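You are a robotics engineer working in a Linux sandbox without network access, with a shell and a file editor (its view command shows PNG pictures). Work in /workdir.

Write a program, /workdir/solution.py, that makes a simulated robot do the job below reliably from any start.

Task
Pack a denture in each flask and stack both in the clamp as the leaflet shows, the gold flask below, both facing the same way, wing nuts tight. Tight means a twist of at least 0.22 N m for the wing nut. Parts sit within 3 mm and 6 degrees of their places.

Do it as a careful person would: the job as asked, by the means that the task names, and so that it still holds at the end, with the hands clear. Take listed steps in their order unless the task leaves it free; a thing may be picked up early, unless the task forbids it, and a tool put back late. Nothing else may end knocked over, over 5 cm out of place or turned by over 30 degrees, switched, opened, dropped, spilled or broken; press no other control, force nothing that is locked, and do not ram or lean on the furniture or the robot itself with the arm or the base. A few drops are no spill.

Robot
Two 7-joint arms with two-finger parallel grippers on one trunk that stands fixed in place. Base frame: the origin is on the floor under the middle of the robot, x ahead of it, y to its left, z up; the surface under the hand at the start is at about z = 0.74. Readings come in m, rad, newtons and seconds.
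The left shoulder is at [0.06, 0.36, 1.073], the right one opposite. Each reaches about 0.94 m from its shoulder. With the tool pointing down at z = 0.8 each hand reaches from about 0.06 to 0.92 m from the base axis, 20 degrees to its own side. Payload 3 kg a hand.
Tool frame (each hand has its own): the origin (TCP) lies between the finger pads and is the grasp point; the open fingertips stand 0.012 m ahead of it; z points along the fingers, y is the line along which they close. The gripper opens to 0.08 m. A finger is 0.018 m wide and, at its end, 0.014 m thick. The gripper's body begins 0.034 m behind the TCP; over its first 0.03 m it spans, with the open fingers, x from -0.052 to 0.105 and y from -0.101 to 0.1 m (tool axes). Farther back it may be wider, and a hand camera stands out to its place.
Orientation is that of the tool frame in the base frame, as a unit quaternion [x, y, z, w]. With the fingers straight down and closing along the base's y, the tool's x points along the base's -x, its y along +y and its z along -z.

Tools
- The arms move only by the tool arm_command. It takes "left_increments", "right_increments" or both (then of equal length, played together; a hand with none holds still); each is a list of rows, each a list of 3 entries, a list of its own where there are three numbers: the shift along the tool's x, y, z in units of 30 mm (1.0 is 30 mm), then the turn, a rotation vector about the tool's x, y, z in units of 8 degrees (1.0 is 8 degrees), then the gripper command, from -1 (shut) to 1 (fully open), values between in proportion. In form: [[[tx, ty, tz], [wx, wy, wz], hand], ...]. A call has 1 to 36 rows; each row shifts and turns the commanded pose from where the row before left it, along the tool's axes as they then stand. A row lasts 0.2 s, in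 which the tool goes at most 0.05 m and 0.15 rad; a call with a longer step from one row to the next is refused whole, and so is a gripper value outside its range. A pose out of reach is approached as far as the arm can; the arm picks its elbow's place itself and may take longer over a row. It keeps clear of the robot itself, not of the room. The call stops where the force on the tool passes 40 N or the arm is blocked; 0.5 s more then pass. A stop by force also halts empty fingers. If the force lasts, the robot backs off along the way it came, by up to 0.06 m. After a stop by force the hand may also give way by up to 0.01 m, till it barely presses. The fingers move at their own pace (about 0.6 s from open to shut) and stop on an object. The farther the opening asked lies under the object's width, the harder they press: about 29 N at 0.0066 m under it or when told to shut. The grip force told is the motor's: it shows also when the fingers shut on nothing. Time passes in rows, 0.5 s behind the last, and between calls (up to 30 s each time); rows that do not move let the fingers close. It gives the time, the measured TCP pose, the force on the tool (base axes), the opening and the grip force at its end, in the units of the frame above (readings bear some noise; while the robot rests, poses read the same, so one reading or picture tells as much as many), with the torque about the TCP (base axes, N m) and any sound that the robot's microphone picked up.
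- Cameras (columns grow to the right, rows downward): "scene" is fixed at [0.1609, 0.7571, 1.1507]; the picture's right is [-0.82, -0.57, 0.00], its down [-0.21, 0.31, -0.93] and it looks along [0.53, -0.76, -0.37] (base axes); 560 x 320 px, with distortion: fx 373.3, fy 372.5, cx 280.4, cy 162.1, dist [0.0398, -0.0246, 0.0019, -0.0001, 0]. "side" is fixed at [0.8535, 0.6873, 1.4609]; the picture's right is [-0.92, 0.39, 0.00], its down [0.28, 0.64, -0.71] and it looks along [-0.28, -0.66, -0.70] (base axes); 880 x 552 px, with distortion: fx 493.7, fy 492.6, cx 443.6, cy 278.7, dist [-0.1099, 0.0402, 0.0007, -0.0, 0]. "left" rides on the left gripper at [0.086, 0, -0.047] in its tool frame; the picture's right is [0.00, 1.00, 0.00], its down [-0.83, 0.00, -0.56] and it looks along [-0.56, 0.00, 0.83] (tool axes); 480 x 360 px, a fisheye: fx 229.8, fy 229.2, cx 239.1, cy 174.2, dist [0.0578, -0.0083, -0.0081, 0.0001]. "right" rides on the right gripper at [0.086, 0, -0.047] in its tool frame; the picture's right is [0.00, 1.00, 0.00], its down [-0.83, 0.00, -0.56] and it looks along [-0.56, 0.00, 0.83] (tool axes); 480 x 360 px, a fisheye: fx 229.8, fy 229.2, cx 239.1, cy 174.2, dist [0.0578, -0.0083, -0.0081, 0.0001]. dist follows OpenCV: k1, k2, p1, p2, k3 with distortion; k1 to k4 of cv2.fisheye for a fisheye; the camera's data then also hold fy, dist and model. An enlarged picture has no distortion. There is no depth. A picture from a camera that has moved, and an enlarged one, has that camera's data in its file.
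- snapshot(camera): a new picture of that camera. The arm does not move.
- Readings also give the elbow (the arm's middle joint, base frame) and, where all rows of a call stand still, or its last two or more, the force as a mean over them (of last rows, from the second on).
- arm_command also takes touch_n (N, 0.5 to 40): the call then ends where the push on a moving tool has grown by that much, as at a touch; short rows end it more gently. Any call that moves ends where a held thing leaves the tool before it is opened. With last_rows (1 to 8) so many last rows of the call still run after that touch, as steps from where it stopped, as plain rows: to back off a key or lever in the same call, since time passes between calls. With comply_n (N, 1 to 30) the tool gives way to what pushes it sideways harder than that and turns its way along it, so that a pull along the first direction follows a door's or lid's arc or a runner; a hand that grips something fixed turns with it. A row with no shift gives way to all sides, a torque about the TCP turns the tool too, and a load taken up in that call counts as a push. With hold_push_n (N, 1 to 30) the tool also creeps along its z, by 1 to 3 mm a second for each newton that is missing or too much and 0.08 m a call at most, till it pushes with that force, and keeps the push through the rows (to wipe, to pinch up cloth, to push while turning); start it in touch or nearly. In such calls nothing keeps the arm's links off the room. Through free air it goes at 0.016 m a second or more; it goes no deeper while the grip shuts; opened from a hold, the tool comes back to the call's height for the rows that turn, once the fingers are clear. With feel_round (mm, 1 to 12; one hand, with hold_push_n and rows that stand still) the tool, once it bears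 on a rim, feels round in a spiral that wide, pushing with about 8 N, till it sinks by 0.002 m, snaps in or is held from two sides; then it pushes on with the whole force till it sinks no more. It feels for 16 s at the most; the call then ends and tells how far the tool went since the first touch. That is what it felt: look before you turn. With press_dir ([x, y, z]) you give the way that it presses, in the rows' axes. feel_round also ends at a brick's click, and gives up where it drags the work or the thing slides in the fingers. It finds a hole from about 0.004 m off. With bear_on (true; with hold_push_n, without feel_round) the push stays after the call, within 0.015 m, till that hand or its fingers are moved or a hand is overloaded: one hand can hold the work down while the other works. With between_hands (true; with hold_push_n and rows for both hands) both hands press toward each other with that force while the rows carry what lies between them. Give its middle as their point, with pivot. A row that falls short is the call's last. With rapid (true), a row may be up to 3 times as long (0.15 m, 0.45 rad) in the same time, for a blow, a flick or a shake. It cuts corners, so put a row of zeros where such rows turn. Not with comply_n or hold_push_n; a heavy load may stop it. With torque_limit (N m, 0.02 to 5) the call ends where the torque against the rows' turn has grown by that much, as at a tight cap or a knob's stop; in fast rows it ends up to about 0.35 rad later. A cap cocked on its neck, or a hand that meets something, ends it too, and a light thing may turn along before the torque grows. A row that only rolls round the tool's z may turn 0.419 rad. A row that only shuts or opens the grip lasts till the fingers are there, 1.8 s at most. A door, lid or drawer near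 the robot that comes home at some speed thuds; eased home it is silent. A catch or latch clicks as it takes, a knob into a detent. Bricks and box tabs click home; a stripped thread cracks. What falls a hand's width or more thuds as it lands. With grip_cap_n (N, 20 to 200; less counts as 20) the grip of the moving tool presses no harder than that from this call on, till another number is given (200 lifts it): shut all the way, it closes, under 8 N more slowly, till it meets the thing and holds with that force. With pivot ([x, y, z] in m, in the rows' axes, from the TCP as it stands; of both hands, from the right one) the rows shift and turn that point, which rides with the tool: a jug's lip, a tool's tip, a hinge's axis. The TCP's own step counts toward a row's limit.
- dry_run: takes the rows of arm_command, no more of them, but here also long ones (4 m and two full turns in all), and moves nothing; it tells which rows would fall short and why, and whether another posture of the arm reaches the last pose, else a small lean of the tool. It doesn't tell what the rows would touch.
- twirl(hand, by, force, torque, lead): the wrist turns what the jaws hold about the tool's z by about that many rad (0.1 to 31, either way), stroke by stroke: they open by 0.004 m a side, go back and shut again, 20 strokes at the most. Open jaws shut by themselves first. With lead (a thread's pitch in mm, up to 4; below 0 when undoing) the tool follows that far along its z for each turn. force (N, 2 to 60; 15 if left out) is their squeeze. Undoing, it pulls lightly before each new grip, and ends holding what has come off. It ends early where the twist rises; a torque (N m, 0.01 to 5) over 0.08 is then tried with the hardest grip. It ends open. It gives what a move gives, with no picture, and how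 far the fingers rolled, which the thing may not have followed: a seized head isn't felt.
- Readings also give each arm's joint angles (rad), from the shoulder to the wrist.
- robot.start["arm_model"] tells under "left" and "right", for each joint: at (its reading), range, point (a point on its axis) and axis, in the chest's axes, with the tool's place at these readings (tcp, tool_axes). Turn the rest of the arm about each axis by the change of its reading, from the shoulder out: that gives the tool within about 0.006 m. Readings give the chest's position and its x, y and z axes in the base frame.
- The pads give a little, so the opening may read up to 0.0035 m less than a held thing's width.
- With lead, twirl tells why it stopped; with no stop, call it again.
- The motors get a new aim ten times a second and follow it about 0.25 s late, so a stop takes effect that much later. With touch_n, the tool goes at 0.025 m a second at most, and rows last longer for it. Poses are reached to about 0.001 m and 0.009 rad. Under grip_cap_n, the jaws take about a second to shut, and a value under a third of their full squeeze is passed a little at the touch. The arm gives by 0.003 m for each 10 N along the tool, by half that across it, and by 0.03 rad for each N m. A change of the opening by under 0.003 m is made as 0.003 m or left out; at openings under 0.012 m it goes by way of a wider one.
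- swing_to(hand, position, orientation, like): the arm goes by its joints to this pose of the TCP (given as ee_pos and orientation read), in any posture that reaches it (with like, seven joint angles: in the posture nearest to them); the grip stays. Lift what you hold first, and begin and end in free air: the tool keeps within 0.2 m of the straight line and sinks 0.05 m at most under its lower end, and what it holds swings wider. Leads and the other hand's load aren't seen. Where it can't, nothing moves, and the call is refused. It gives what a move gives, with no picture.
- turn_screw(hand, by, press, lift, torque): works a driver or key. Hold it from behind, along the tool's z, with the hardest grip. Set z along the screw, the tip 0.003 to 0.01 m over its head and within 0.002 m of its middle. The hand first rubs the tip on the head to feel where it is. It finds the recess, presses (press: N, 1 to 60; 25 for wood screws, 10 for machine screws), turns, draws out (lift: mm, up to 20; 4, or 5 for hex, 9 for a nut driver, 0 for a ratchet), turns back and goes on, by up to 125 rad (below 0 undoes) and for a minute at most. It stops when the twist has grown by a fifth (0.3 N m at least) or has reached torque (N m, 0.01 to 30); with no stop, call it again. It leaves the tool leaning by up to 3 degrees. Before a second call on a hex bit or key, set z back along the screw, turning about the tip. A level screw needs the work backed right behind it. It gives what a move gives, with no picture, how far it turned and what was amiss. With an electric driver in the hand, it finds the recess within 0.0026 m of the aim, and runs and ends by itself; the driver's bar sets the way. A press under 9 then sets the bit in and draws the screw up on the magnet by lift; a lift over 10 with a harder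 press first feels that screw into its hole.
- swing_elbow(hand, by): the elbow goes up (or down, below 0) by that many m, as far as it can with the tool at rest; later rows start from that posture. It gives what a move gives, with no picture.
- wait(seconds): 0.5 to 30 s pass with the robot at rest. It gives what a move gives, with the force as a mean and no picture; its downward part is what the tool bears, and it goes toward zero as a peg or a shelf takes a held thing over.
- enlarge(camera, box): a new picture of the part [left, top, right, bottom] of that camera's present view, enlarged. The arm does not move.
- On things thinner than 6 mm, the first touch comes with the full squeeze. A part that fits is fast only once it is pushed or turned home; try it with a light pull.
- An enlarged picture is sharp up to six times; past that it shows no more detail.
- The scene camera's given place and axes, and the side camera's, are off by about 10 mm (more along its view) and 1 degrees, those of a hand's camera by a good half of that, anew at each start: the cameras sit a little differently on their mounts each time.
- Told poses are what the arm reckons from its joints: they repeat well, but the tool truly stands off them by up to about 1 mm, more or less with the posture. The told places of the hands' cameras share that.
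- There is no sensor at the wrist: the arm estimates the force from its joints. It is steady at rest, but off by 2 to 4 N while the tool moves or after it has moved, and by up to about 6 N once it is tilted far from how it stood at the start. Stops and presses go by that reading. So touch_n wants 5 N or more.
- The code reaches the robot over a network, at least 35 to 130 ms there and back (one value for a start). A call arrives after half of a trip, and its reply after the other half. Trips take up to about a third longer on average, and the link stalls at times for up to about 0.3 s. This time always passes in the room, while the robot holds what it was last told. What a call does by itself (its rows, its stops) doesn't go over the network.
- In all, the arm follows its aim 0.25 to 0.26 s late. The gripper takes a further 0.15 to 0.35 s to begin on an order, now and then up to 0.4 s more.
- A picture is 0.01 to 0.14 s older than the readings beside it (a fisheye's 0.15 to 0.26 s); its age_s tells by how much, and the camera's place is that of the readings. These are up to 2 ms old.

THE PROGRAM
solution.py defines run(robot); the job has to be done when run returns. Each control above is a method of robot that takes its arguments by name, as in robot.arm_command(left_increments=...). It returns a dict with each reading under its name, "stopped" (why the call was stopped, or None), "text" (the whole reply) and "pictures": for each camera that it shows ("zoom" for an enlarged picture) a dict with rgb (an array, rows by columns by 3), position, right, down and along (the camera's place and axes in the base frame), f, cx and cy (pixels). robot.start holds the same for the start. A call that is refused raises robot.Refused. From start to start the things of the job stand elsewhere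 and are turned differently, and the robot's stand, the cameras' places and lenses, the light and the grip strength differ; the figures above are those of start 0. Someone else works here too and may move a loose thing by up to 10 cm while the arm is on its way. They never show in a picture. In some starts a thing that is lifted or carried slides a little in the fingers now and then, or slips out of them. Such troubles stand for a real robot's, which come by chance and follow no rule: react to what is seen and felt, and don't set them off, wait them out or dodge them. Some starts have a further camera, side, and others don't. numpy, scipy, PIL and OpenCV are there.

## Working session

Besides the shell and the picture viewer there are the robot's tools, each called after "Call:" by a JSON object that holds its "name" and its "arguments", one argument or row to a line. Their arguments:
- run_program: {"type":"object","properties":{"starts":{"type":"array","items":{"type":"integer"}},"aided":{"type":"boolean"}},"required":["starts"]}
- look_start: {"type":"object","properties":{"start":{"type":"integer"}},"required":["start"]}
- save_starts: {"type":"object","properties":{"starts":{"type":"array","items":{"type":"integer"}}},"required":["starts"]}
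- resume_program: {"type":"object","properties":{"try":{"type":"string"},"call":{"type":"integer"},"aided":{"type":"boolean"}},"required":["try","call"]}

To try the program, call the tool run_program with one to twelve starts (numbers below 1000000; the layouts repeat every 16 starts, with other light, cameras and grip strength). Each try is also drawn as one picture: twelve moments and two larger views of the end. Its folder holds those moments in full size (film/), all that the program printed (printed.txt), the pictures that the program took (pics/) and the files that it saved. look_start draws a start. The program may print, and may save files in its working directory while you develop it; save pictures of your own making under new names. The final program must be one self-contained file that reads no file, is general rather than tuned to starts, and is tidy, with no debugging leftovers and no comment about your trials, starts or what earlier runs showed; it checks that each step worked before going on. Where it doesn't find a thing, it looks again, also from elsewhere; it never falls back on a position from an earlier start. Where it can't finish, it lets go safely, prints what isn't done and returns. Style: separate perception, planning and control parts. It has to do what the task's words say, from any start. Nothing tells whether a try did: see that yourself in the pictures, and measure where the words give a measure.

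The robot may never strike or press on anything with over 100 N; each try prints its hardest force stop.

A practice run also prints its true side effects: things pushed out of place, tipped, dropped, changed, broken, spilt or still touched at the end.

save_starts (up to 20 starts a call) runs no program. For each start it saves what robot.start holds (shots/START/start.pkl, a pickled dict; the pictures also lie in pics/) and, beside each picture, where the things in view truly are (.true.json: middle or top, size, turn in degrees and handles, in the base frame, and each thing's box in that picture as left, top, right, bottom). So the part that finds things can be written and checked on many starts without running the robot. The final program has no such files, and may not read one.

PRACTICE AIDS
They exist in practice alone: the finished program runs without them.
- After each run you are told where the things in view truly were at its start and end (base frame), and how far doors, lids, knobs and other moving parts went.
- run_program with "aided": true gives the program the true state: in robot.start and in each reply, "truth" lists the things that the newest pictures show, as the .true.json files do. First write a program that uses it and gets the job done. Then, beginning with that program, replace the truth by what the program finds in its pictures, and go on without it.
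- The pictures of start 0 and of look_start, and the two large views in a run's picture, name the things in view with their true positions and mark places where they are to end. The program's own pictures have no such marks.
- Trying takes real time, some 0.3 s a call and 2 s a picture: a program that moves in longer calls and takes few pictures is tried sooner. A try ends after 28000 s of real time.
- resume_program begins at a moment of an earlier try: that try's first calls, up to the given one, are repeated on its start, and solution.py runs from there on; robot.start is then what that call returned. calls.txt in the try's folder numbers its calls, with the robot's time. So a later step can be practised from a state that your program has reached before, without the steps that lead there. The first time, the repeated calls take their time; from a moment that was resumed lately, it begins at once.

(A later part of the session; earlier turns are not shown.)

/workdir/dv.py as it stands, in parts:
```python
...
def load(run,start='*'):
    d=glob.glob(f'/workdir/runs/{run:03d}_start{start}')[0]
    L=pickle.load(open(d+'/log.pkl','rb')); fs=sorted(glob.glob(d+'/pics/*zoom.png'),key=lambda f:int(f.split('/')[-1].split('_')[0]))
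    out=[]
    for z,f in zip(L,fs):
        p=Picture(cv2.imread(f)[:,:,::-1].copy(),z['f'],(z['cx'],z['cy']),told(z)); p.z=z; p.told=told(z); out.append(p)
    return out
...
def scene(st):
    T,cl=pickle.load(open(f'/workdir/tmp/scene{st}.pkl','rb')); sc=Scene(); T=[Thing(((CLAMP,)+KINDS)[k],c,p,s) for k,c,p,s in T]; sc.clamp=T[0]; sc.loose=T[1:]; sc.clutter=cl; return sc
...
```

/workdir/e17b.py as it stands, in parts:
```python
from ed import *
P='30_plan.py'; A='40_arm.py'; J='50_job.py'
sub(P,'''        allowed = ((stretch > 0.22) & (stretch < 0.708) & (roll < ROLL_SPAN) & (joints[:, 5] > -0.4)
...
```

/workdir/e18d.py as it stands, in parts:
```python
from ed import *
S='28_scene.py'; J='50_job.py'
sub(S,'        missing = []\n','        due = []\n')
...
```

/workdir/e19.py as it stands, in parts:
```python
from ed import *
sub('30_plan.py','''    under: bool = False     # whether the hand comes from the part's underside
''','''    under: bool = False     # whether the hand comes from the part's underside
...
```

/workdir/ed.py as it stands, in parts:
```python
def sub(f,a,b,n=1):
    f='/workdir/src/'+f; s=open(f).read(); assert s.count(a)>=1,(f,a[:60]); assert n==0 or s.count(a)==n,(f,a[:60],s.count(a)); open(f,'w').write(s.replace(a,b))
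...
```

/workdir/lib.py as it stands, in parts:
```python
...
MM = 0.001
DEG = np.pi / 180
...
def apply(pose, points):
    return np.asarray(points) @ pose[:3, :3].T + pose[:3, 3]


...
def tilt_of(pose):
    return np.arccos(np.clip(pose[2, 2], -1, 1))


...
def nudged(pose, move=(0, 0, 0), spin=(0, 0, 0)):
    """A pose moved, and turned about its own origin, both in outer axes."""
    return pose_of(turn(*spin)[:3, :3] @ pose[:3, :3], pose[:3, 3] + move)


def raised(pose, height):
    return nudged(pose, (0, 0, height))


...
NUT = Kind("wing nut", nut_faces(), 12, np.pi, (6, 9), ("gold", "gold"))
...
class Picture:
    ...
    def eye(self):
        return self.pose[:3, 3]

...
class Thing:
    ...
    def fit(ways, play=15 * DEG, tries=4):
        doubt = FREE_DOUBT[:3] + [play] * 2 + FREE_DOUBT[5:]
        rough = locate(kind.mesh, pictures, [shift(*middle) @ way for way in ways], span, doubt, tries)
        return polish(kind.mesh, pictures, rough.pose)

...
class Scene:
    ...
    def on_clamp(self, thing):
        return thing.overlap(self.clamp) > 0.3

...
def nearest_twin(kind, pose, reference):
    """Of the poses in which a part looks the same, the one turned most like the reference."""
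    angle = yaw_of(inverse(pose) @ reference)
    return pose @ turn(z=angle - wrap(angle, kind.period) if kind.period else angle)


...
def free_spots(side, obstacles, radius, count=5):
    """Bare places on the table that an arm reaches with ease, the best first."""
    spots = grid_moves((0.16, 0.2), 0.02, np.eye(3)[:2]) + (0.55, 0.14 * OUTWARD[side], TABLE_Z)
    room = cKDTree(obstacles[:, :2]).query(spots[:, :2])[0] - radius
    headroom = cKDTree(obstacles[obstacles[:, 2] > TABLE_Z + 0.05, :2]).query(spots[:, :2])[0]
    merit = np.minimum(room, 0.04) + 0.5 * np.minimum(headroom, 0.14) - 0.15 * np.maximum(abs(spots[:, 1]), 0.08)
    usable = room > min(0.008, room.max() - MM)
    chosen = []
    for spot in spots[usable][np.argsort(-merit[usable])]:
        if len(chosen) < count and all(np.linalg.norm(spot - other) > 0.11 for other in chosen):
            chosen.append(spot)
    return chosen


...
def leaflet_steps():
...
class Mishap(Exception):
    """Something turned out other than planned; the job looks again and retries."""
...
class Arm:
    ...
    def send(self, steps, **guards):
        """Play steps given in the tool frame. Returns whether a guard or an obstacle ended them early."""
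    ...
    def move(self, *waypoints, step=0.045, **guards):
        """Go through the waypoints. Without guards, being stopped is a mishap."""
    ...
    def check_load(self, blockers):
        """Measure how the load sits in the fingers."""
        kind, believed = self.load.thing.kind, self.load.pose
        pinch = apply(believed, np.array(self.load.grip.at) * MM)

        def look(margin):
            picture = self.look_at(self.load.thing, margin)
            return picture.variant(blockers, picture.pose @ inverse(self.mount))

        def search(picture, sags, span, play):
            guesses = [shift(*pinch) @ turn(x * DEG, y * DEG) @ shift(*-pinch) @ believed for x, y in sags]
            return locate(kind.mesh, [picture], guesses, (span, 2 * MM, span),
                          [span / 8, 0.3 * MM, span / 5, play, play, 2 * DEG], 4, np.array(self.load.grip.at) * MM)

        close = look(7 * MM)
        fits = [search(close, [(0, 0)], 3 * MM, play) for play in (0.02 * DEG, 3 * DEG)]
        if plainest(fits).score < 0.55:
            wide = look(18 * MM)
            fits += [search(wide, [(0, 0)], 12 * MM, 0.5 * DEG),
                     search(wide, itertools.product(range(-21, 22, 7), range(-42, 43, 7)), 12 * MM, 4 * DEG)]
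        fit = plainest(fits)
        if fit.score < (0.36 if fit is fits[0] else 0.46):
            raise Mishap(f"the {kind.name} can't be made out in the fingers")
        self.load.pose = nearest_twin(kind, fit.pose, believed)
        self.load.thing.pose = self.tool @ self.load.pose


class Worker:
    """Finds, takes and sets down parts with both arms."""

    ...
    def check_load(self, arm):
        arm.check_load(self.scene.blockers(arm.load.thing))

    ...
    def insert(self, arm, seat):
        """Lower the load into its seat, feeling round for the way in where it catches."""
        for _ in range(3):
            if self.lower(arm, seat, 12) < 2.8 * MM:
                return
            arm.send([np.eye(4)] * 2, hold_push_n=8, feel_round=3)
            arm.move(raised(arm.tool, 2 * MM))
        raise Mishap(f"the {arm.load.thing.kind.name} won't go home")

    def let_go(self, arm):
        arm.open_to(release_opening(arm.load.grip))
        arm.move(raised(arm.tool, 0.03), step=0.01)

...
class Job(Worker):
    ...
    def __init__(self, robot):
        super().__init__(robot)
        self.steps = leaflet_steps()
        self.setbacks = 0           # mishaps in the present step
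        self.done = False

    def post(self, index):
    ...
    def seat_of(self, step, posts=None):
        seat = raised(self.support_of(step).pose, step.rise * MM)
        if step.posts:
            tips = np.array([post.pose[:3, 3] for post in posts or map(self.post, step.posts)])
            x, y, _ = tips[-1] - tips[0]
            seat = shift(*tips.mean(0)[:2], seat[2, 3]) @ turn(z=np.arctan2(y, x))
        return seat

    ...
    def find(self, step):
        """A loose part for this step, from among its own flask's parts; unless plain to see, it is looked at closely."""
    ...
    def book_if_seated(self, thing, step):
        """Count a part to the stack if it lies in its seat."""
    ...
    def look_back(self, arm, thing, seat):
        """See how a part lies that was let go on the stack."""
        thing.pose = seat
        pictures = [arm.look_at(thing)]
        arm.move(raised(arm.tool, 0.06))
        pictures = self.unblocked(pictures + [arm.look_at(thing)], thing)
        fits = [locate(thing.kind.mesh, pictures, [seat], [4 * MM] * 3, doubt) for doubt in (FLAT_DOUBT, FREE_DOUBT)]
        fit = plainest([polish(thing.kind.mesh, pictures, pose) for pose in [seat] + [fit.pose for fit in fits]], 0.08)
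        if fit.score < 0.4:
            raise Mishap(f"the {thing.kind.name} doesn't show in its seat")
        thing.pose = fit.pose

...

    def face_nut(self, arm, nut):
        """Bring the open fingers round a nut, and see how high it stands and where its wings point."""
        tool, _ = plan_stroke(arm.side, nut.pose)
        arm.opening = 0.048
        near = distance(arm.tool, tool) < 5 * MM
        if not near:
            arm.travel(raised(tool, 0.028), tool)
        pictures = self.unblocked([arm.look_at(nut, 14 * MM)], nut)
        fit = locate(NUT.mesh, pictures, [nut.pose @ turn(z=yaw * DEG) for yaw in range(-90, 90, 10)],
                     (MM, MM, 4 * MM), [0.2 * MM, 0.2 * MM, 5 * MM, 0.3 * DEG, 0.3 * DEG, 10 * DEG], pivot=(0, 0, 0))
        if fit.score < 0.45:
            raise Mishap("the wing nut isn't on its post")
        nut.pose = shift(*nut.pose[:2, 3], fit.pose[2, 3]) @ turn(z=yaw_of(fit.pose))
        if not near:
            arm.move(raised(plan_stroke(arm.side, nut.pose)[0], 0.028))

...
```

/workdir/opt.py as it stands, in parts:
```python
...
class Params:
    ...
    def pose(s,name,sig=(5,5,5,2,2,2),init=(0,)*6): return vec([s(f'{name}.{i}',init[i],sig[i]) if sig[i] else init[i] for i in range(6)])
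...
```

```bash
cd /workdir; ls -t *.py | head -8; for f in t30.py t31.py t32.py; do echo "== $f"; cat $f; done; echo == cr; cat cr.py; echo == t5; cat t5.py; grep -n "BENCH *=" src/*.py
```

```text
t20.py
cr.py
solution.py
lib.py
t19.py
e19.py
pz.py
e18d.py
== t30.py
from t20 import *
from mont import mont
r=Rec(41,119); J=r.job(827); sc=J.scene; step=J.step; seat=J.seat_of(step); print(seat[:3,3])
t=min([t for t in sc.loose if t.kind is NUT],key=lambda t:-t.score); t.pose=seat
ims=[]
for n in (827,833):
    P=J.unblocked(r.pics(n,2),t); res=[]
    for dz in range(-4,16,3):
        for yaw in (0,45,90,135):
            f=locate(NUT.mesh,P,[shift(.597,-.05,seat[2,3]+dz*MM)@turn(z=(yaw+k)*DEG) for k in (-15,0,15)],[5*MM,5*MM,2*MM],FREE_DOUBT); f=polish(NUT.mesh,P,f.pose); res.append((f.score,dz,f.pose))
    res.sort(key=lambda x:-x[0])
    for s,dz,p in res[:3]: print(n,round(s,2),dz,p[:3,3]*1000,round(tilt_of(p)/DEG),round(yaw_of(p)/DEG))
    p=res[0][2]
    for pic in P:
        im=pic.rgb[...,::-1].copy(); e=pic.visible_edges(NUT.mesh,p)[0]; uv=pic.project(apply(p,e))
        for u in uv: cv2.circle(im,tuple(u.round().astype(int).tolist()),1,(0,255,0),-1)
        if n==833: c=uv.mean(0).astype(int); im=cv2.resize(im[max(c[1]-60,0):c[1]+60,max(c[0]-60,0):c[0]+60],(480,480))
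        ims.append(im)
mont(ims,4,'/workdir/tmp/m.png',.65,list('abcd'))
== t31.py
import glob,re,collections
D=collections.defaultdict(list)
for f in sorted(glob.glob('runs/0[34][157]_start*/log.txt')):
    kind=None; seq=[]
    for l in open(f):
        m=re.match(r'STEP \d+ (.*) call',l)
        if m: kind=m[1]; seq=[]
        if 'pick ' in l: seq=[]
        m=re.search(r'#(\d+) lower (\S+) F\[\s*\S+\s+\S+\s+(\S+?)\s*\]',l)
        if m: seq.append((float(m[2]),float(m[3])))
        m=re.search(r'#(\d+) => look_bac .*?(\S+)\* .*?\[\S+ \S+ (\S+)\|(\S+) (\S+)',l)
        if m and seq: D[kind].append((seq[-1],len(seq),float(m[2]),float(m[3]),round((float(m[4])**2+float(m[5])**2)**.5),f[5:-8]+'#'+m[1]))
import numpy as np
for k,v in D.items(): print(k,len(v),np.percentile([x[0][0] for x in v],[0,5,50,90,97,100]).round(1))
for x in sorted(D['wing nut'])[-14:]: print(x)
print(np.percentile([x[3] for x in D['wing nut']],[0,5,50,95,100]))
== t32.py
from t20 import *
r=Rec(41,119); J=r.job(827); sc=J.scene; step=J.step; seat=J.seat_of(step)
t=min([t for t in sc.loose if t.kind is NUT],key=lambda t:-t.score); t.pose=raised(seat,.015); t0=time.time()
print(look(r,J,833,t,.03),t.pose[:3,3],tilt_of(t.pose)/DEG,t.score,time.time()-t0); print(d(plan_detour(t,sc.obstacles(t))))
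r=Rec(41,115); J=r.job(1022); sc=J.scene
for spot in sc.ledges():
    t=Thing(NUT,'gold',shift(*spot-NUT.mesh.middle)); ok=look(r,J,944,t,.03); print(spot,ok,t.middle,round(tilt_of(t.pose)/DEG),round(t.score,2), ok and d(plan_detour(t,sc.obstacles(t))))
p=plan_sweep(t,sc.obstacles(t)); print(p and (p[0],p[1][:3,3],p[2][:3,3],p[1][:3,2],p[1][:3,1]))
== cr
"""pictures of clean runs"""
from lib import *
import json,glob,os,functools
def nums(run,st): return sorted(int(os.path.basename(f).split('_')[0]) for f in glob.glob(f'/workdir/runs/{run}_start{st}/pics/*_zoom.png'))
def raw(run,st,n):
    f=f'/workdir/runs/{run}_start{st}/pics/{n:03d}_zoom'; c=json.load(open(f+'.json')); return cv2.imread(f+'.png')[:,:,::-1].copy(),c
@functools.cache
def mount(run,st,k):
    shots=[]
    for n,g in zip(nums(run,st)[4*k:4*k+4],(.02,.02,.0798,.0798)):
        im,c=raw(run,st,n); shots.append((Picture(im,c['f'],(c['cx'],c['cy']),NOMINAL_MOUNT),g))
    f=calibrate_mount(shots); print('mount',round(f.score,2)); return f.pose
def pic(run,st,n,k,gap=.023):
    im,c=raw(run,st,n); ax=Rotation.from_matrix(np.stack([c['right'],c['down'],c['along']],1)).as_matrix()
    tool=pose_of(ax,c['position'])@inverse(NOMINAL_MOUNT)
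    hand=np.concatenate([PALM.triangles,Mesh(finger_faces(gap-1.5*MM)).triangles*(1.05,1.03,1.1)])
    return Picture(im,c['f'],(c['cx'],c['cy']),tool@mount(run,st,k),apply(tool,hand)),tool
== t5
from dv import *
import sys,os
for st in map(int,sys.argv[1:]):
    J=Job.__new__(Job); sc=J.scene=scene(st); J.surveys=1; J.setbacks=9; out=[]; t=time.time(); J.steps=leaflet_steps(); hauled=np.zeros(3)
    J.inspect=lambda *a:True
    d=lambda tr:f"{tr.side[0]}{tr.cost:.0f}/{np.arccos(-tr.tool[2,2].clip(-1))/DEG:.0f}" if tr else 'NONE'
    def aside(x):
        global hauled
        p=plan_detour(x,sc.obstacles(x)); s=d(p)
        for how in 'hss':
            if hemmed_in(x,p):
                if how=='h':
                    b=next((o for o in sc.loose if o.kind is BOARD and distance(o.pose,x.pose)<.11),None)
                    if not b: continue
                    R=sc.riders(b,.5); pl=plan_haul(x,b,sc,[m for m in np.c_[circle(.042)[::3],np.zeros(8)]-hauled if np.linalg.norm(m)>.02],p.cost-5 if p else np.inf)
                    if not pl: s+=' nohaul'; continue
                    L=[r for r in sc.riders(b) if r not in R]
                    for r in R+[b]: r.pose=nudged(r.pose,pl[1])
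                    for r in L:
                        if not r.overlap(b) and tilt_of(r.pose)<1.3: r.pose=levelled(r.pose,TABLE_Z)
                    for r in sc.riders(b):
                        if r not in R+L: r.pose=nudged(r.pose,pl[1]); s+=' pushes'
                    hauled=hauled+pl[1]; s+=' HAUL%s%s'%((pl[1][:2]*1000).round(),d(pl[0]))
                else:
                    pl=not p and plan_sweep(x,sc.obstacles(x))
                    if not pl: s+=' nosweep'; break
                    m=(pl[2]-pl[1])[:3,3]*.9; x.pose=nudged(x.pose,m); s+=' SWEEP%s'%(m[:2]*1000).round()
                p=plan_detour(x,sc.obstacles(x)); s+='='+d(p)
        if p: q=resting_places(p.side,x,p.grip,p.held,sc.obstacles(x)).best(p.side,p.grip,p.held)[1]; s+='t%.0f'%(tilt_of(q)/DEG); x.pose=levelled(q,TABLE_Z)
        return s
    for step in J.steps:
        th=J.find(step); seat=J.seat_of(step); s=th.kind.name.split()[-1][:3]+'(%.0f,%.0f):'%tuple(th.middle[:2]*1000)
        if step.kind in (DISC,MOULD,DENTURE) and len(sc.stack)<6 and th.middle[1]<.1: s+='WRONG'
        for r in sc.riders(th): s+='R'+aside(r)+' '
        if th.kind is BAR:
            p=plan_detour(th,sc.obstacles(th))
            if hemmed_in(th,p):
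                mv=np.outer((-0.16, -0.11, -0.07, 0.07, 0.11, 0.16), th.pose[:3, 0] * (1, 1, 0)); t1=time.time(); pl=plan_haul(th,th,sc,mv[np.linalg.norm(mv,axis=1)>.02],p.cost-5 if p else np.inf); s+=d(p)+' (%.0fs)'%(time.time()-t1)
                if pl: th.pose=nudged(th.pose,pl[1]); s+=' DRAW%s%s>'%((pl[1][:2]*1000).round(),d(pl[0]))
                else: s+=' NODRAW '
        for k in range(2):
            ob=sc.obstacles(th); P=Places(J.targets(th,seat),ob); tr=tilt_of(th.pose)<8*DEG and plan_pinch(th,ob,P.cost,th.kind is NUT)
            de=tr and tr.cost>12 and not k and plan_detour(th,ob)
            if k or tr and not (de and (de.cost+8<tr.cost or hemmed_in(th,de))): break
            s+=('!'+d(tr) if tr else '')+'D'+aside(th)+'>'
        if not tr or tr.cost>10 or s[-1]!=':': out.append(s+d(tr))
        th.pose=nearest_twin(CLAMP,seat,P.best(tr.side,tr.grip,tr.held)[1]) if tr else seat; sc.loose.remove(th); sc.stack.append(th)
    print(st,f'{time.time()-t:.0f}s',*out,flush=True)
src/24_survey.py:1:BENCH = np.array([(0.26, -0.52), (0.98, 0.52)])      # the part of the table that is searched
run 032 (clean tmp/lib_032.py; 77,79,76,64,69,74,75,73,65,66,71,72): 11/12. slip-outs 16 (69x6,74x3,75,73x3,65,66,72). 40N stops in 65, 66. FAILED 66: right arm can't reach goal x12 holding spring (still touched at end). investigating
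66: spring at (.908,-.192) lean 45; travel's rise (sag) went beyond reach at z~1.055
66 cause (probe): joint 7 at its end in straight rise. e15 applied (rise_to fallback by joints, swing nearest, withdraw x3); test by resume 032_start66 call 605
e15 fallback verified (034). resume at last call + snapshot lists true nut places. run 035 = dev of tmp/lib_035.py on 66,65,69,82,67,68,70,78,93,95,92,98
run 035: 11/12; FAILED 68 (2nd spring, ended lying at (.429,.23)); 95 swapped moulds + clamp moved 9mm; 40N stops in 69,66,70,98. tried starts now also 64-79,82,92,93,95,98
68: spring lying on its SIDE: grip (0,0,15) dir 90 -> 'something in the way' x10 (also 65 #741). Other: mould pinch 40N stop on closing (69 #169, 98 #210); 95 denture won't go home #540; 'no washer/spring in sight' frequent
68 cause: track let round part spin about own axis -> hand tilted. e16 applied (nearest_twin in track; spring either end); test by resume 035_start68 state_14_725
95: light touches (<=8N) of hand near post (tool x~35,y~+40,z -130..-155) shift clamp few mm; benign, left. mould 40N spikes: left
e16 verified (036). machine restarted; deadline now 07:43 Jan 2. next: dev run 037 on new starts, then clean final
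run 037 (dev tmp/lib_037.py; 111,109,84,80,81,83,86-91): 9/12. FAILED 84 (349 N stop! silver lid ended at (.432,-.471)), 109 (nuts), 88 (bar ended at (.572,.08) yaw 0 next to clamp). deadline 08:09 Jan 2
```

```bash
cd /workdir; cat > e20.py <<'EOF'
from ed import *
sub('50_job.py','''        if fit.score < 0.4:
            raise Mishap(f"the {thing.kind.name} doesn't show in its seat")''','''        if fit.score < (0.53 if thing.kind is NUT else 0.4):
            raise Mishap(f"the {thing.kind.name} doesn't show in its seat")''')
sub('50_job.py','''            arm.send([np.eye(4)] * 2, hold_push_n=8, feel_round=3)
            arm.move(raised(arm.tool, 2 * MM))
''','''            arm.send([np.eye(4)] * 2, hold_push_n=8, feel_round=3)
            arm.move(raised(arm.tool, 2 * MM))
            if arm.load.thing.kind is NUT:
                self.check_load(arm)
                if tilt_of(arm.load.thing.pose) > 9 * DEG:
                    raise Mishap("the wing nut has tipped in the fingers")
''')
sub('40_arm.py','''        self.load.pose = nearest_twin(kind, fit.pose, believed)
        self.load.thing.pose = self.tool @ self.load.pose
''','''        pose = nearest_twin(kind, fit.pose, believed)
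        if kind is NUT and abs(pose[0, 3] - believed[0, 3]) < 3 * MM:       # one picture tells its distance poorly
            pose[0, 3] = believed[0, 3]
        self.load.pose = pose
        self.load.thing.pose = self.tool @ pose
''')
sub('50_job.py','''        self.setbacks = 0           # mishaps in the present step
''','''        self.setbacks = 0           # mishaps in the present step
        self.refits = 0             # how often a nut was counted as still to fit
''')
sub('50_job.py','''        if fit.score < 0.45:
            raise Mishap("the wing nut isn't on its post")
''','''        if fit.score < 0.45:
            self.doubt_nut(nut)
            raise Mishap("the wing nut isn't on its post")
''')
sub('50_job.py','''    def face_nut(self, arm, nut):''','''    def doubt_nut(self, nut):
        """Count a nut as still to fit, unless it has run down its thread."""
        stack = self.scene.stack
        if self.refits < 4 and nut.pose[2, 3] > stack[-3].pose[2, 3] + (self.steps[-1].rise - 2) * MM:
            if nut is not stack[-1]:
                self.steps[-2:] = reversed(self.steps[-2:])
            stack.remove(nut)
            self.scene.loose.append(nut)
            self.handled, self.refits = nut, self.refits + 1

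    def face_nut(self, arm, nut):''')
sub('30_plan.py','''    merit = np.minimum(room, 0.04) + 0.5 * np.minimum(headroom, 0.14) - 0.15 * np.maximum(abs(spots[:, 1]), 0.08)
''','''    merit = (np.minimum(room, 0.04) + 0.5 * np.minimum(headroom, 0.14) - 0.15 * np.maximum(abs(spots[:, 1]), 0.08)
             + 0.3 * np.minimum(spots[:, 0], 0.49))     # away from the table's edge
''')
EOF
cat dv.py | head -30; (OMP_NUM_THREADS=1 timeout 280 python t5.py 0 1 2 3 4 5 6 7 > tmp/t5_old_a.txt 2>&1 &) ; sleep 3; python e20.py && python mk.py && cp lib.py solution.py; OMP_NUM_THREADS=1 timeout 280 python t5.py 0 1 2 3 4 5 6 7 > tmp/t5_new_a.txt 2>&1; cat tmp/t5_old_a.txt; echo; cat tmp/t5_new_a.txt
```

```text
from lib import *
import pickle,glob,json,time
from mont import mont
np.set_printoptions(precision=3,suppress=True,linewidth=200)
def told(z): return pose_of(Rotation.from_matrix(np.stack([z['right'],z['down'],z['along']],1)).as_matrix(),z['position'])
def load(run,start='*'):
    d=glob.glob(f'/workdir/runs/{run:03d}_start{start}')[0]
    L=pickle.load(open(d+'/log.pkl','rb')); fs=sorted(glob.glob(d+'/pics/*zoom.png'),key=lambda f:int(f.split('/')[-1].split('_')[0]))
    out=[]
    for z,f in zip(L,fs):
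        p=Picture(cv2.imread(f)[:,:,::-1].copy(),z['f'],(z['cx'],z['cy']),told(z)); p.z=z; p.told=told(z); out.append(p)
    return out
def draw(p,items=(),edges=False,k=2,gamma=0.75):
    im=cv2.resize((255*(p.rgb[:,:,::-1]/255.)**gamma).astype(np.uint8),None,fx=k,fy=k,interpolation=cv2.INTER_CUBIC)
    if edges:
        for (x,y),w in zip(p.edges[0],p.edges[2]): im[int((y+.5)*k),int((x+.5)*k)]=(255,int(255*(1-w)),0)
    for mesh,pose in items:
        pts,_,c=p.visible_edges(mesh,pose)
        for (x,y),cc in zip(p.project(apply(pose,pts)),c):
            X,Y=int((x+.5)*k),int((y+.5)*k); im[Y-(k>1):Y+1,X-(k>1):X+1]=(0,0,255) if cc else (0,200,0)
    return im
def ortho(p,pose,half,res=0.2):
    n=int(2*half/res); g=(np.arange(n)-n/2+.5)*res*MM; X,Y=np.meshgrid(g,-g)
    uv=p.project(apply(pose,np.dstack([X,Y,0*X]))).astype(np.float32)
    im=cv2.remap(p.rgb[:,:,::-1].copy(),uv[...,0],uv[...,1],cv2.INTER_CUBIC)
    im=(255*(im/255.)**0.75).astype(np.uint8)
    for a in range(-int(half//10)*10,int(half)+1,10):
        for b in range(-int(half//10)*10,int(half)+1,10):
            cv2.drawMarker(im,(int(n/2+a/res),int(n/2-b/res)),(0,0,255),cv2.MARKER_CROSS,9 if a==0 and b==0 else 3)
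    return im
0 33s den(781,-113):Dr3/0t0>l2/0 bar(689,84):l13/30 (24s) DRAW[  4. 160.]l13/30>l4/0 nut(777,-39):Dr8/7t0>l2/0
1 49s lid(657,293):l11/30 bar(697,15):l17/35 (33s) DRAW[ -0. 160.]l17/35>l5/0 was(744,-26):Dr14/2t2>l2/0 nut(571,-121):Dr3/10t0>r2/0 nut(668,-123):Dr5/22t1>l2/0
2 24s dis(769,287):Rl4/18t0 l10/5 nut(636,60):Dl4/22t1>l2/0 nut(751,101):Dl3/0t0>l2/0
3 24s dis(793,323):l10/25 den(798,226):Dl8/0t0>l3/0 nut(651,119):Dl6/22t1>r2/0
4 49s dis(773,-189):Rr5/7t0 r2/0 bar(705,50):r19/35 (37s) DRAW[  -5. -160.]r19/35>r4/0 nut(774,-56):Dr11/9t0>l1/0
5 42s dis(809,-301):Rr6/6t0 r2/0 bar(693,-57):r15/30 (33s) DRAW[ -10. -160.]r19/45>r4/0 nut(686,47):Dl6/22t0>r1/0
6 58s bar(701,66):l16/30 (34s) DRAW[ -11. -160.]r18/35>r4/0 was(796,-24):Dr28/25 HAUL[ 0. 42.]l3/0=r8/35t0>l2/0

0 33s den(781,-113):Dr3/0t0>r2/0 bar(689,84):l13/30 (24s) DRAW[  4. 160.]l13/30>l4/0 nut(777,-39):Dr8/7t0>r2/0
1 49s lid(657,293):l11/30 bar(697,15):l17/35 (33s) DRAW[ -0. 160.]l17/35>l5/0 was(744,-26):Dr14/2t0>l2/0 nut(571,-121):Dr3/10t0>r1/0 nut(668,-123):Dr5/22t1>NONE
2 25s dis(769,287):Rl4/18t0 l10/5 nut(636,60):Dl4/22t1>l2/0 nut(751,101):Dl3/0t0>l2/0
3 24s dis(793,323):l10/25 den(798,226):Dl8/0t0>l3/0 nut(651,119):Dl6/22t1>r2/0
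4 50s dis(773,-189):Rr5/7t0 r2/0 bar(705,50):r19/35 (37s) DRAW[  -5. -160.]r19/35>r4/0 nut(774,-56):Dr11/9t0>r2/0
5 43s dis(809,-301):Rr6/6t0 r2/0 bar(693,-57):r15/30 (33s) DRAW[ -10. -160.]r19/45>r4/0 nut(686,47):Dl6/22t0>l6/0
```

```bash
cd /workdir; cat t20.py; grep -h "check_lo" runs/041_start119/log.txt | tail -12; cat runs/047_start153/printed.txt; tail -150 runs/047_start153/calls.txt | head -5
```

```text
from cr import *
for ns,k,xy in (((917,919),0,(.594,.015)),((951,953),1,(.595,.14)),((917,919),1,(.594,.015)),((951,953),0,(.595,.14))):
    P,T=zip(*(pic('047',153,n,k) for n in ns)); print(ns,k,T[0][:3,3].round(4),T[0][:3,0].round(2))
    seat=shift(*T[0][:2,3],.9384)@turn(z=np.arctan2(T[0][1,0],T[0][0,0]))
    fits=[locate(NUT.mesh,P,[seat],[4*MM]*3,d) for d in (FLAT_DOUBT,FREE_DOUBT)]
    F=[polish(NUT.mesh,P,p) for p in [seat]+[f.pose for f in fits]]
    print('  LB',[(round(f.score,2),round(tilt_of(f.pose)/DEG)) for f in F])
    f=fit_anyhow(NUT,P,apply(seat,NUT.mesh.middle),[5*MM]*3); print('  any',round(f.score,2),round(tilt_of(f.pose)/DEG),f.pose[:3,3].round(4))
  #1076 check_lo/search NUT 0.49 [8.8 -0.8 20.4|-19.6 2.4 -82.7] d[-0.5 -0.8 -0.7]
  #1076 check_lo/search NUT 0.73 [8.9 -1.9 20.4|-19.8 7.6 -89.1] d[-0.4 -1.9 -0.6]
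  #1076 => check_lo 0.49 0.73* [8.9 -1.9 20.4|-19.8 7.6 -89.1]
  #1076 => check_lo 0.49 0.73* [8.9 -1.9 20.4|-19.8 7.6 -89.1]
  #1099 check_lo/search NUT 0.65 [0.7 0.4 11.9|-0.3 -0.2 -0.2] d[ 0.  -0.  -0.8]
  #1099 check_lo/search NUT 0.63 [-0.4 0.4 12.4|0.8 -0.4 0.1] d[-1.1  0.  -0.3]
  #1099 => check_lo 0.65* 0.63 [0.7 0.4 11.9|-0.3 -0.2 -0.2]
  #1099 => check_lo 0.65* 0.63 [0.7 0.4 11.9|-0.3 -0.2 -0.2]
  #1107 check_lo/search NUT 0.63 [0.2 0.3 12.2|-0.3 -0.2 -0.4] d[-0.5 -0.   0.3]
  #1107 check_lo/search NUT 0.64 [-0.5 0.4 12.5|0.1 -0.4 -0.1] d[-1.1  0.1  0.6]
  #1107 => check_lo 0.63* 0.64 [0.2 0.3 12.2|-0.3 -0.2 -0.4]
  #1107 => check_lo 0.63* 0.64 [0.2 0.3 12.2|-0.3 -0.2 -0.4]
Trouble: the flask bottom isn't where it was.
Trouble: the wing nut isn't on its post.
Trouble: the wing nut isn't on its post.
Trouble: the wing nut isn't on its post.
Trouble: the wing nut isn't on its post.
Trouble: the wing nut isn't on its post.
Trouble: the wing nut isn't on its post.
Trouble: the wing nut isn't on its post.
Trouble: the wing nut isn't on its post.
Trouble: the wing nut isn't on its post.
Trouble: the wing nut isn't on its post.
Trouble: the wing nut isn't on its post.
Trouble: the wing nut isn't on its post.
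Not done: tighten the wing nuts.
1617 1979.8 s enlarge
1618 1981.0 s arm_command
1619 1981.1 s enlarge
1620 1982.5 s arm_command
1621 1982.6 s enlarge
```

```bash
cd /workdir; pkill -f t5.py; cat > e20b.py <<'EOF'
from ed import *
sub('30_plan.py','''    merit = (np.minimum(room, 0.04) + 0.5 * np.minimum(headroom, 0.14) - 0.15 * np.maximum(abs(spots[:, 1]), 0.08)
             + 0.3 * np.minimum(spots[:, 0], 0.49))     # away from the table's edge
''','''    merit = np.minimum(room, 0.04) + 0.5 * np.minimum(headroom, 0.14) - 0.15 * np.maximum(abs(spots[:, 1]), 0.08)
''')
sub('40_arm.py','''        kind, believed = self.load.thing.kind, self.load.pose
        pinch = apply(believed, np.array(self.load.grip.at) * MM)
''','''        kind, believed, at = self.load.thing.kind, self.load.pose, np.array(self.load.grip.at) * MM
        pinch = apply(believed, at)
''')
sub('40_arm.py','''play, play, 2 * DEG], 4, np.array(self.load.grip.at) * MM)''','''play, play, 2 * DEG], 4, at)''')
sub('40_arm.py','''        if kind is NUT and abs(pose[0, 3] - believed[0, 3]) < 3 * MM:       # one picture tells its distance poorly
            pose[0, 3] = believed[0, 3]
''','''        drift = apply(pose, at)[0] - pinch[0]
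        if kind is NUT and abs(drift) < 3 * MM:     # one picture tells a nut's distance poorly
            pose = nudged(pose, (-drift, 0, 0))
''')
EOF
python e20b.py && python mk.py && cp lib.py solution.py; diff tmp/lib_047.py solution.py; awk 'length>130' solution.py; python tmp/unused.py
cat > t33.py <<'EOF'
from dv import *
J=Job.__new__(Job); sc=J.scene=scene(0); J.surveys=1; J.setbacks=9; J.steps=leaflet_steps(); J.refits=0; J.inspect=lambda *a:True
for step in J.steps:
    th=J.find(step); th.pose=J.seat_of(step); sc.loose.remove(th); sc.stack.append(th)
for which in (-2,-1,-2):
    nut=sc.stack[which]; p=nut.pose.copy(); J.doubt_nut(nut)
    print(len(sc.stack),J.step.posts,J.seat_of(J.step)[:3,3],p[:3,3],J.handled is nut, sc.on_clamp(nut), J.book_if_seated(nut,J.step),len(sc.stack))
nut=sc.stack[-1]; nut.pose=raised(nut.pose,-.004); J.doubt_nut(nut); print(len(sc.stack),J.refits)
EOF
python t33.py; python - <<'EOF'
import re,glob
import numpy as np
# spread of in-hand x drift for nuts in earlier dev runs (chosen fit only)
v=[]
for f in glob.glob('/workdir/runs/041_start*/log.txt'):
    last={}
    for l in open(f):
        m=re.search(r'#(\d+) check_lo/search NUT (\S+) (\[.*?\]) d\[\s*(\S+)\s+(\S+)\s+(\S+?)\s*\]',l)
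        if m: last[m[3]]=(float(m[4]),float(m[6]))
        m=re.search(r'=> check_lo .*(\[.*\])',l)
        if m and m[1] in last: v.append(last.pop(m[1]))
v=np.array(v); print(len(v),np.percentile(v,[0,5,25,50,75,95,100],axis=0).T)
EOF
```

```text
1868,1869c1868,1869
<         kind, believed = self.load.thing.kind, self.load.pose
<         pinch = apply(believed, np.array(self.load.grip.at) * MM)
---
>         kind, believed, at = self.load.thing.kind, self.load.pose, np.array(self.load.grip.at) * MM
>         pinch = apply(believed, at)
1878c1878
<                           [span / 8, 0.3 * MM, span / 5, play, play, 2 * DEG], 4, np.array(self.load.grip.at) * MM)
---
>                           [span / 8, 0.3 * MM, span / 5, play, play, 2 * DEG], 4, at)
1889,1890c1889,1894
<         self.load.pose = nearest_twin(kind, fit.pose, believed)
<         self.load.thing.pose = self.tool @ self.load.pose
---
>         pose = nearest_twin(kind, fit.pose, believed)
>         drift = apply(pose, at)[0] - pinch[0]
>         if kind is NUT and abs(drift) < 3 * MM:     # one picture tells a nut's distance poorly
>             pose = nudged(pose, (-drift, 0, 0))
>         self.load.pose = pose
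>         self.load.thing.pose = self.tool @ pose
2024a2029,2032
>             if arm.load.thing.kind is NUT:
>                 self.check_load(arm)
>                 if tilt_of(arm.load.thing.pose) > 9 * DEG:
>                     raise Mishap("the wing nut has tipped in the fingers")
2130a2139
>         self.refits = 0             # how often a nut was counted as still to fit
2275c2284
<         if fit.score < 0.4:
---
>         if fit.score < (0.53 if thing.kind is NUT else 0.4):
2289a2299,2308
>     def doubt_nut(self, nut):
>         """Count a nut as still to fit, unless it has run down its thread."""
>         stack = self.scene.stack
>         if self.refits < 4 and nut.pose[2, 3] > stack[-3].pose[2, 3] + (self.steps[-1].rise - 2) * MM:
>             if nut is not stack[-1]:
>                 self.steps[-2:] = reversed(self.steps[-2:])
>             stack.remove(nut)
>             self.scene.loose.append(nut)
>             self.handled, self.refits = nut, self.refits + 1
> 
2300a2320
>             self.doubt_nut(nut)
18 (0,) [ 0.58  -0.005  0.938] [ 0.58  -0.005  0.938] True True True 19
18 (0,) [ 0.58  -0.005  0.938] [ 0.58  -0.005  0.938] True True True 19
18 (1,) [0.594 0.118 0.938] [0.594 0.118 0.938] True True True 19
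19 3
68 [[-1.7   -1.2   -0.5   -0.1    0.1    0.6    4.2  ]
 [-1.9   -1.33  -0.6   -0.15   0.4    3.125  7.9  ]]
```

```bash
cd /workdir; cat tmp/unused.py; python tmp/unused.py; python -m pyflakes solution.py 2>&1 | head; cp solution.py tmp/lib_048.py; grep -c "" solution.py; grep -n "open(\|pickle\|truth\|_STOP" solution.py
```

```text
import ast,re,collections
src=open('solution.py').read(); t=ast.parse(src)
names=collections.Counter(re.findall(r'[A-Za-z_]\w*',src))
for n in ast.walk(t):
    if isinstance(n,(ast.FunctionDef,ast.ClassDef)) and names[n.name]<2: print('unused def',n.name,n.lineno)
    if isinstance(n,ast.Assign):
        for tg in n.targets:
            for x in ast.walk(tg):
                if isinstance(x,ast.Name) and names[x.id]<2: print('unused var',x.id,x.lineno)
                if isinstance(x,ast.Attribute) and names[x.attr]<2: print('unused attr',x.attr,x.lineno)
    if isinstance(n,(ast.Import,ast.ImportFrom)):
        for a in n.names:
            if names[(a.asname or a.name).split('.')[0]]<2: print('unused import',a.name)
for f in ast.walk(t):
    if isinstance(f,ast.FunctionDef):
        st={x.id for x in ast.walk(f) if isinstance(x,ast.Name) and isinstance(x.ctx,ast.Store)}
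        ld={x.id for x in ast.walk(f) if isinstance(x,ast.Name) and isinstance(x.ctx,ast.Load)}
        for v in st-ld-{'_'}: print('local unused',f.name,v,f.lineno)
        for a in f.args.args+f.args.kwonlyargs:
            if a.arg not in ld and a.arg not in('self','cls'): print('arg unused',f.name,a.arg,f.lineno)
python3.13: No module named pyflakes
2420
```

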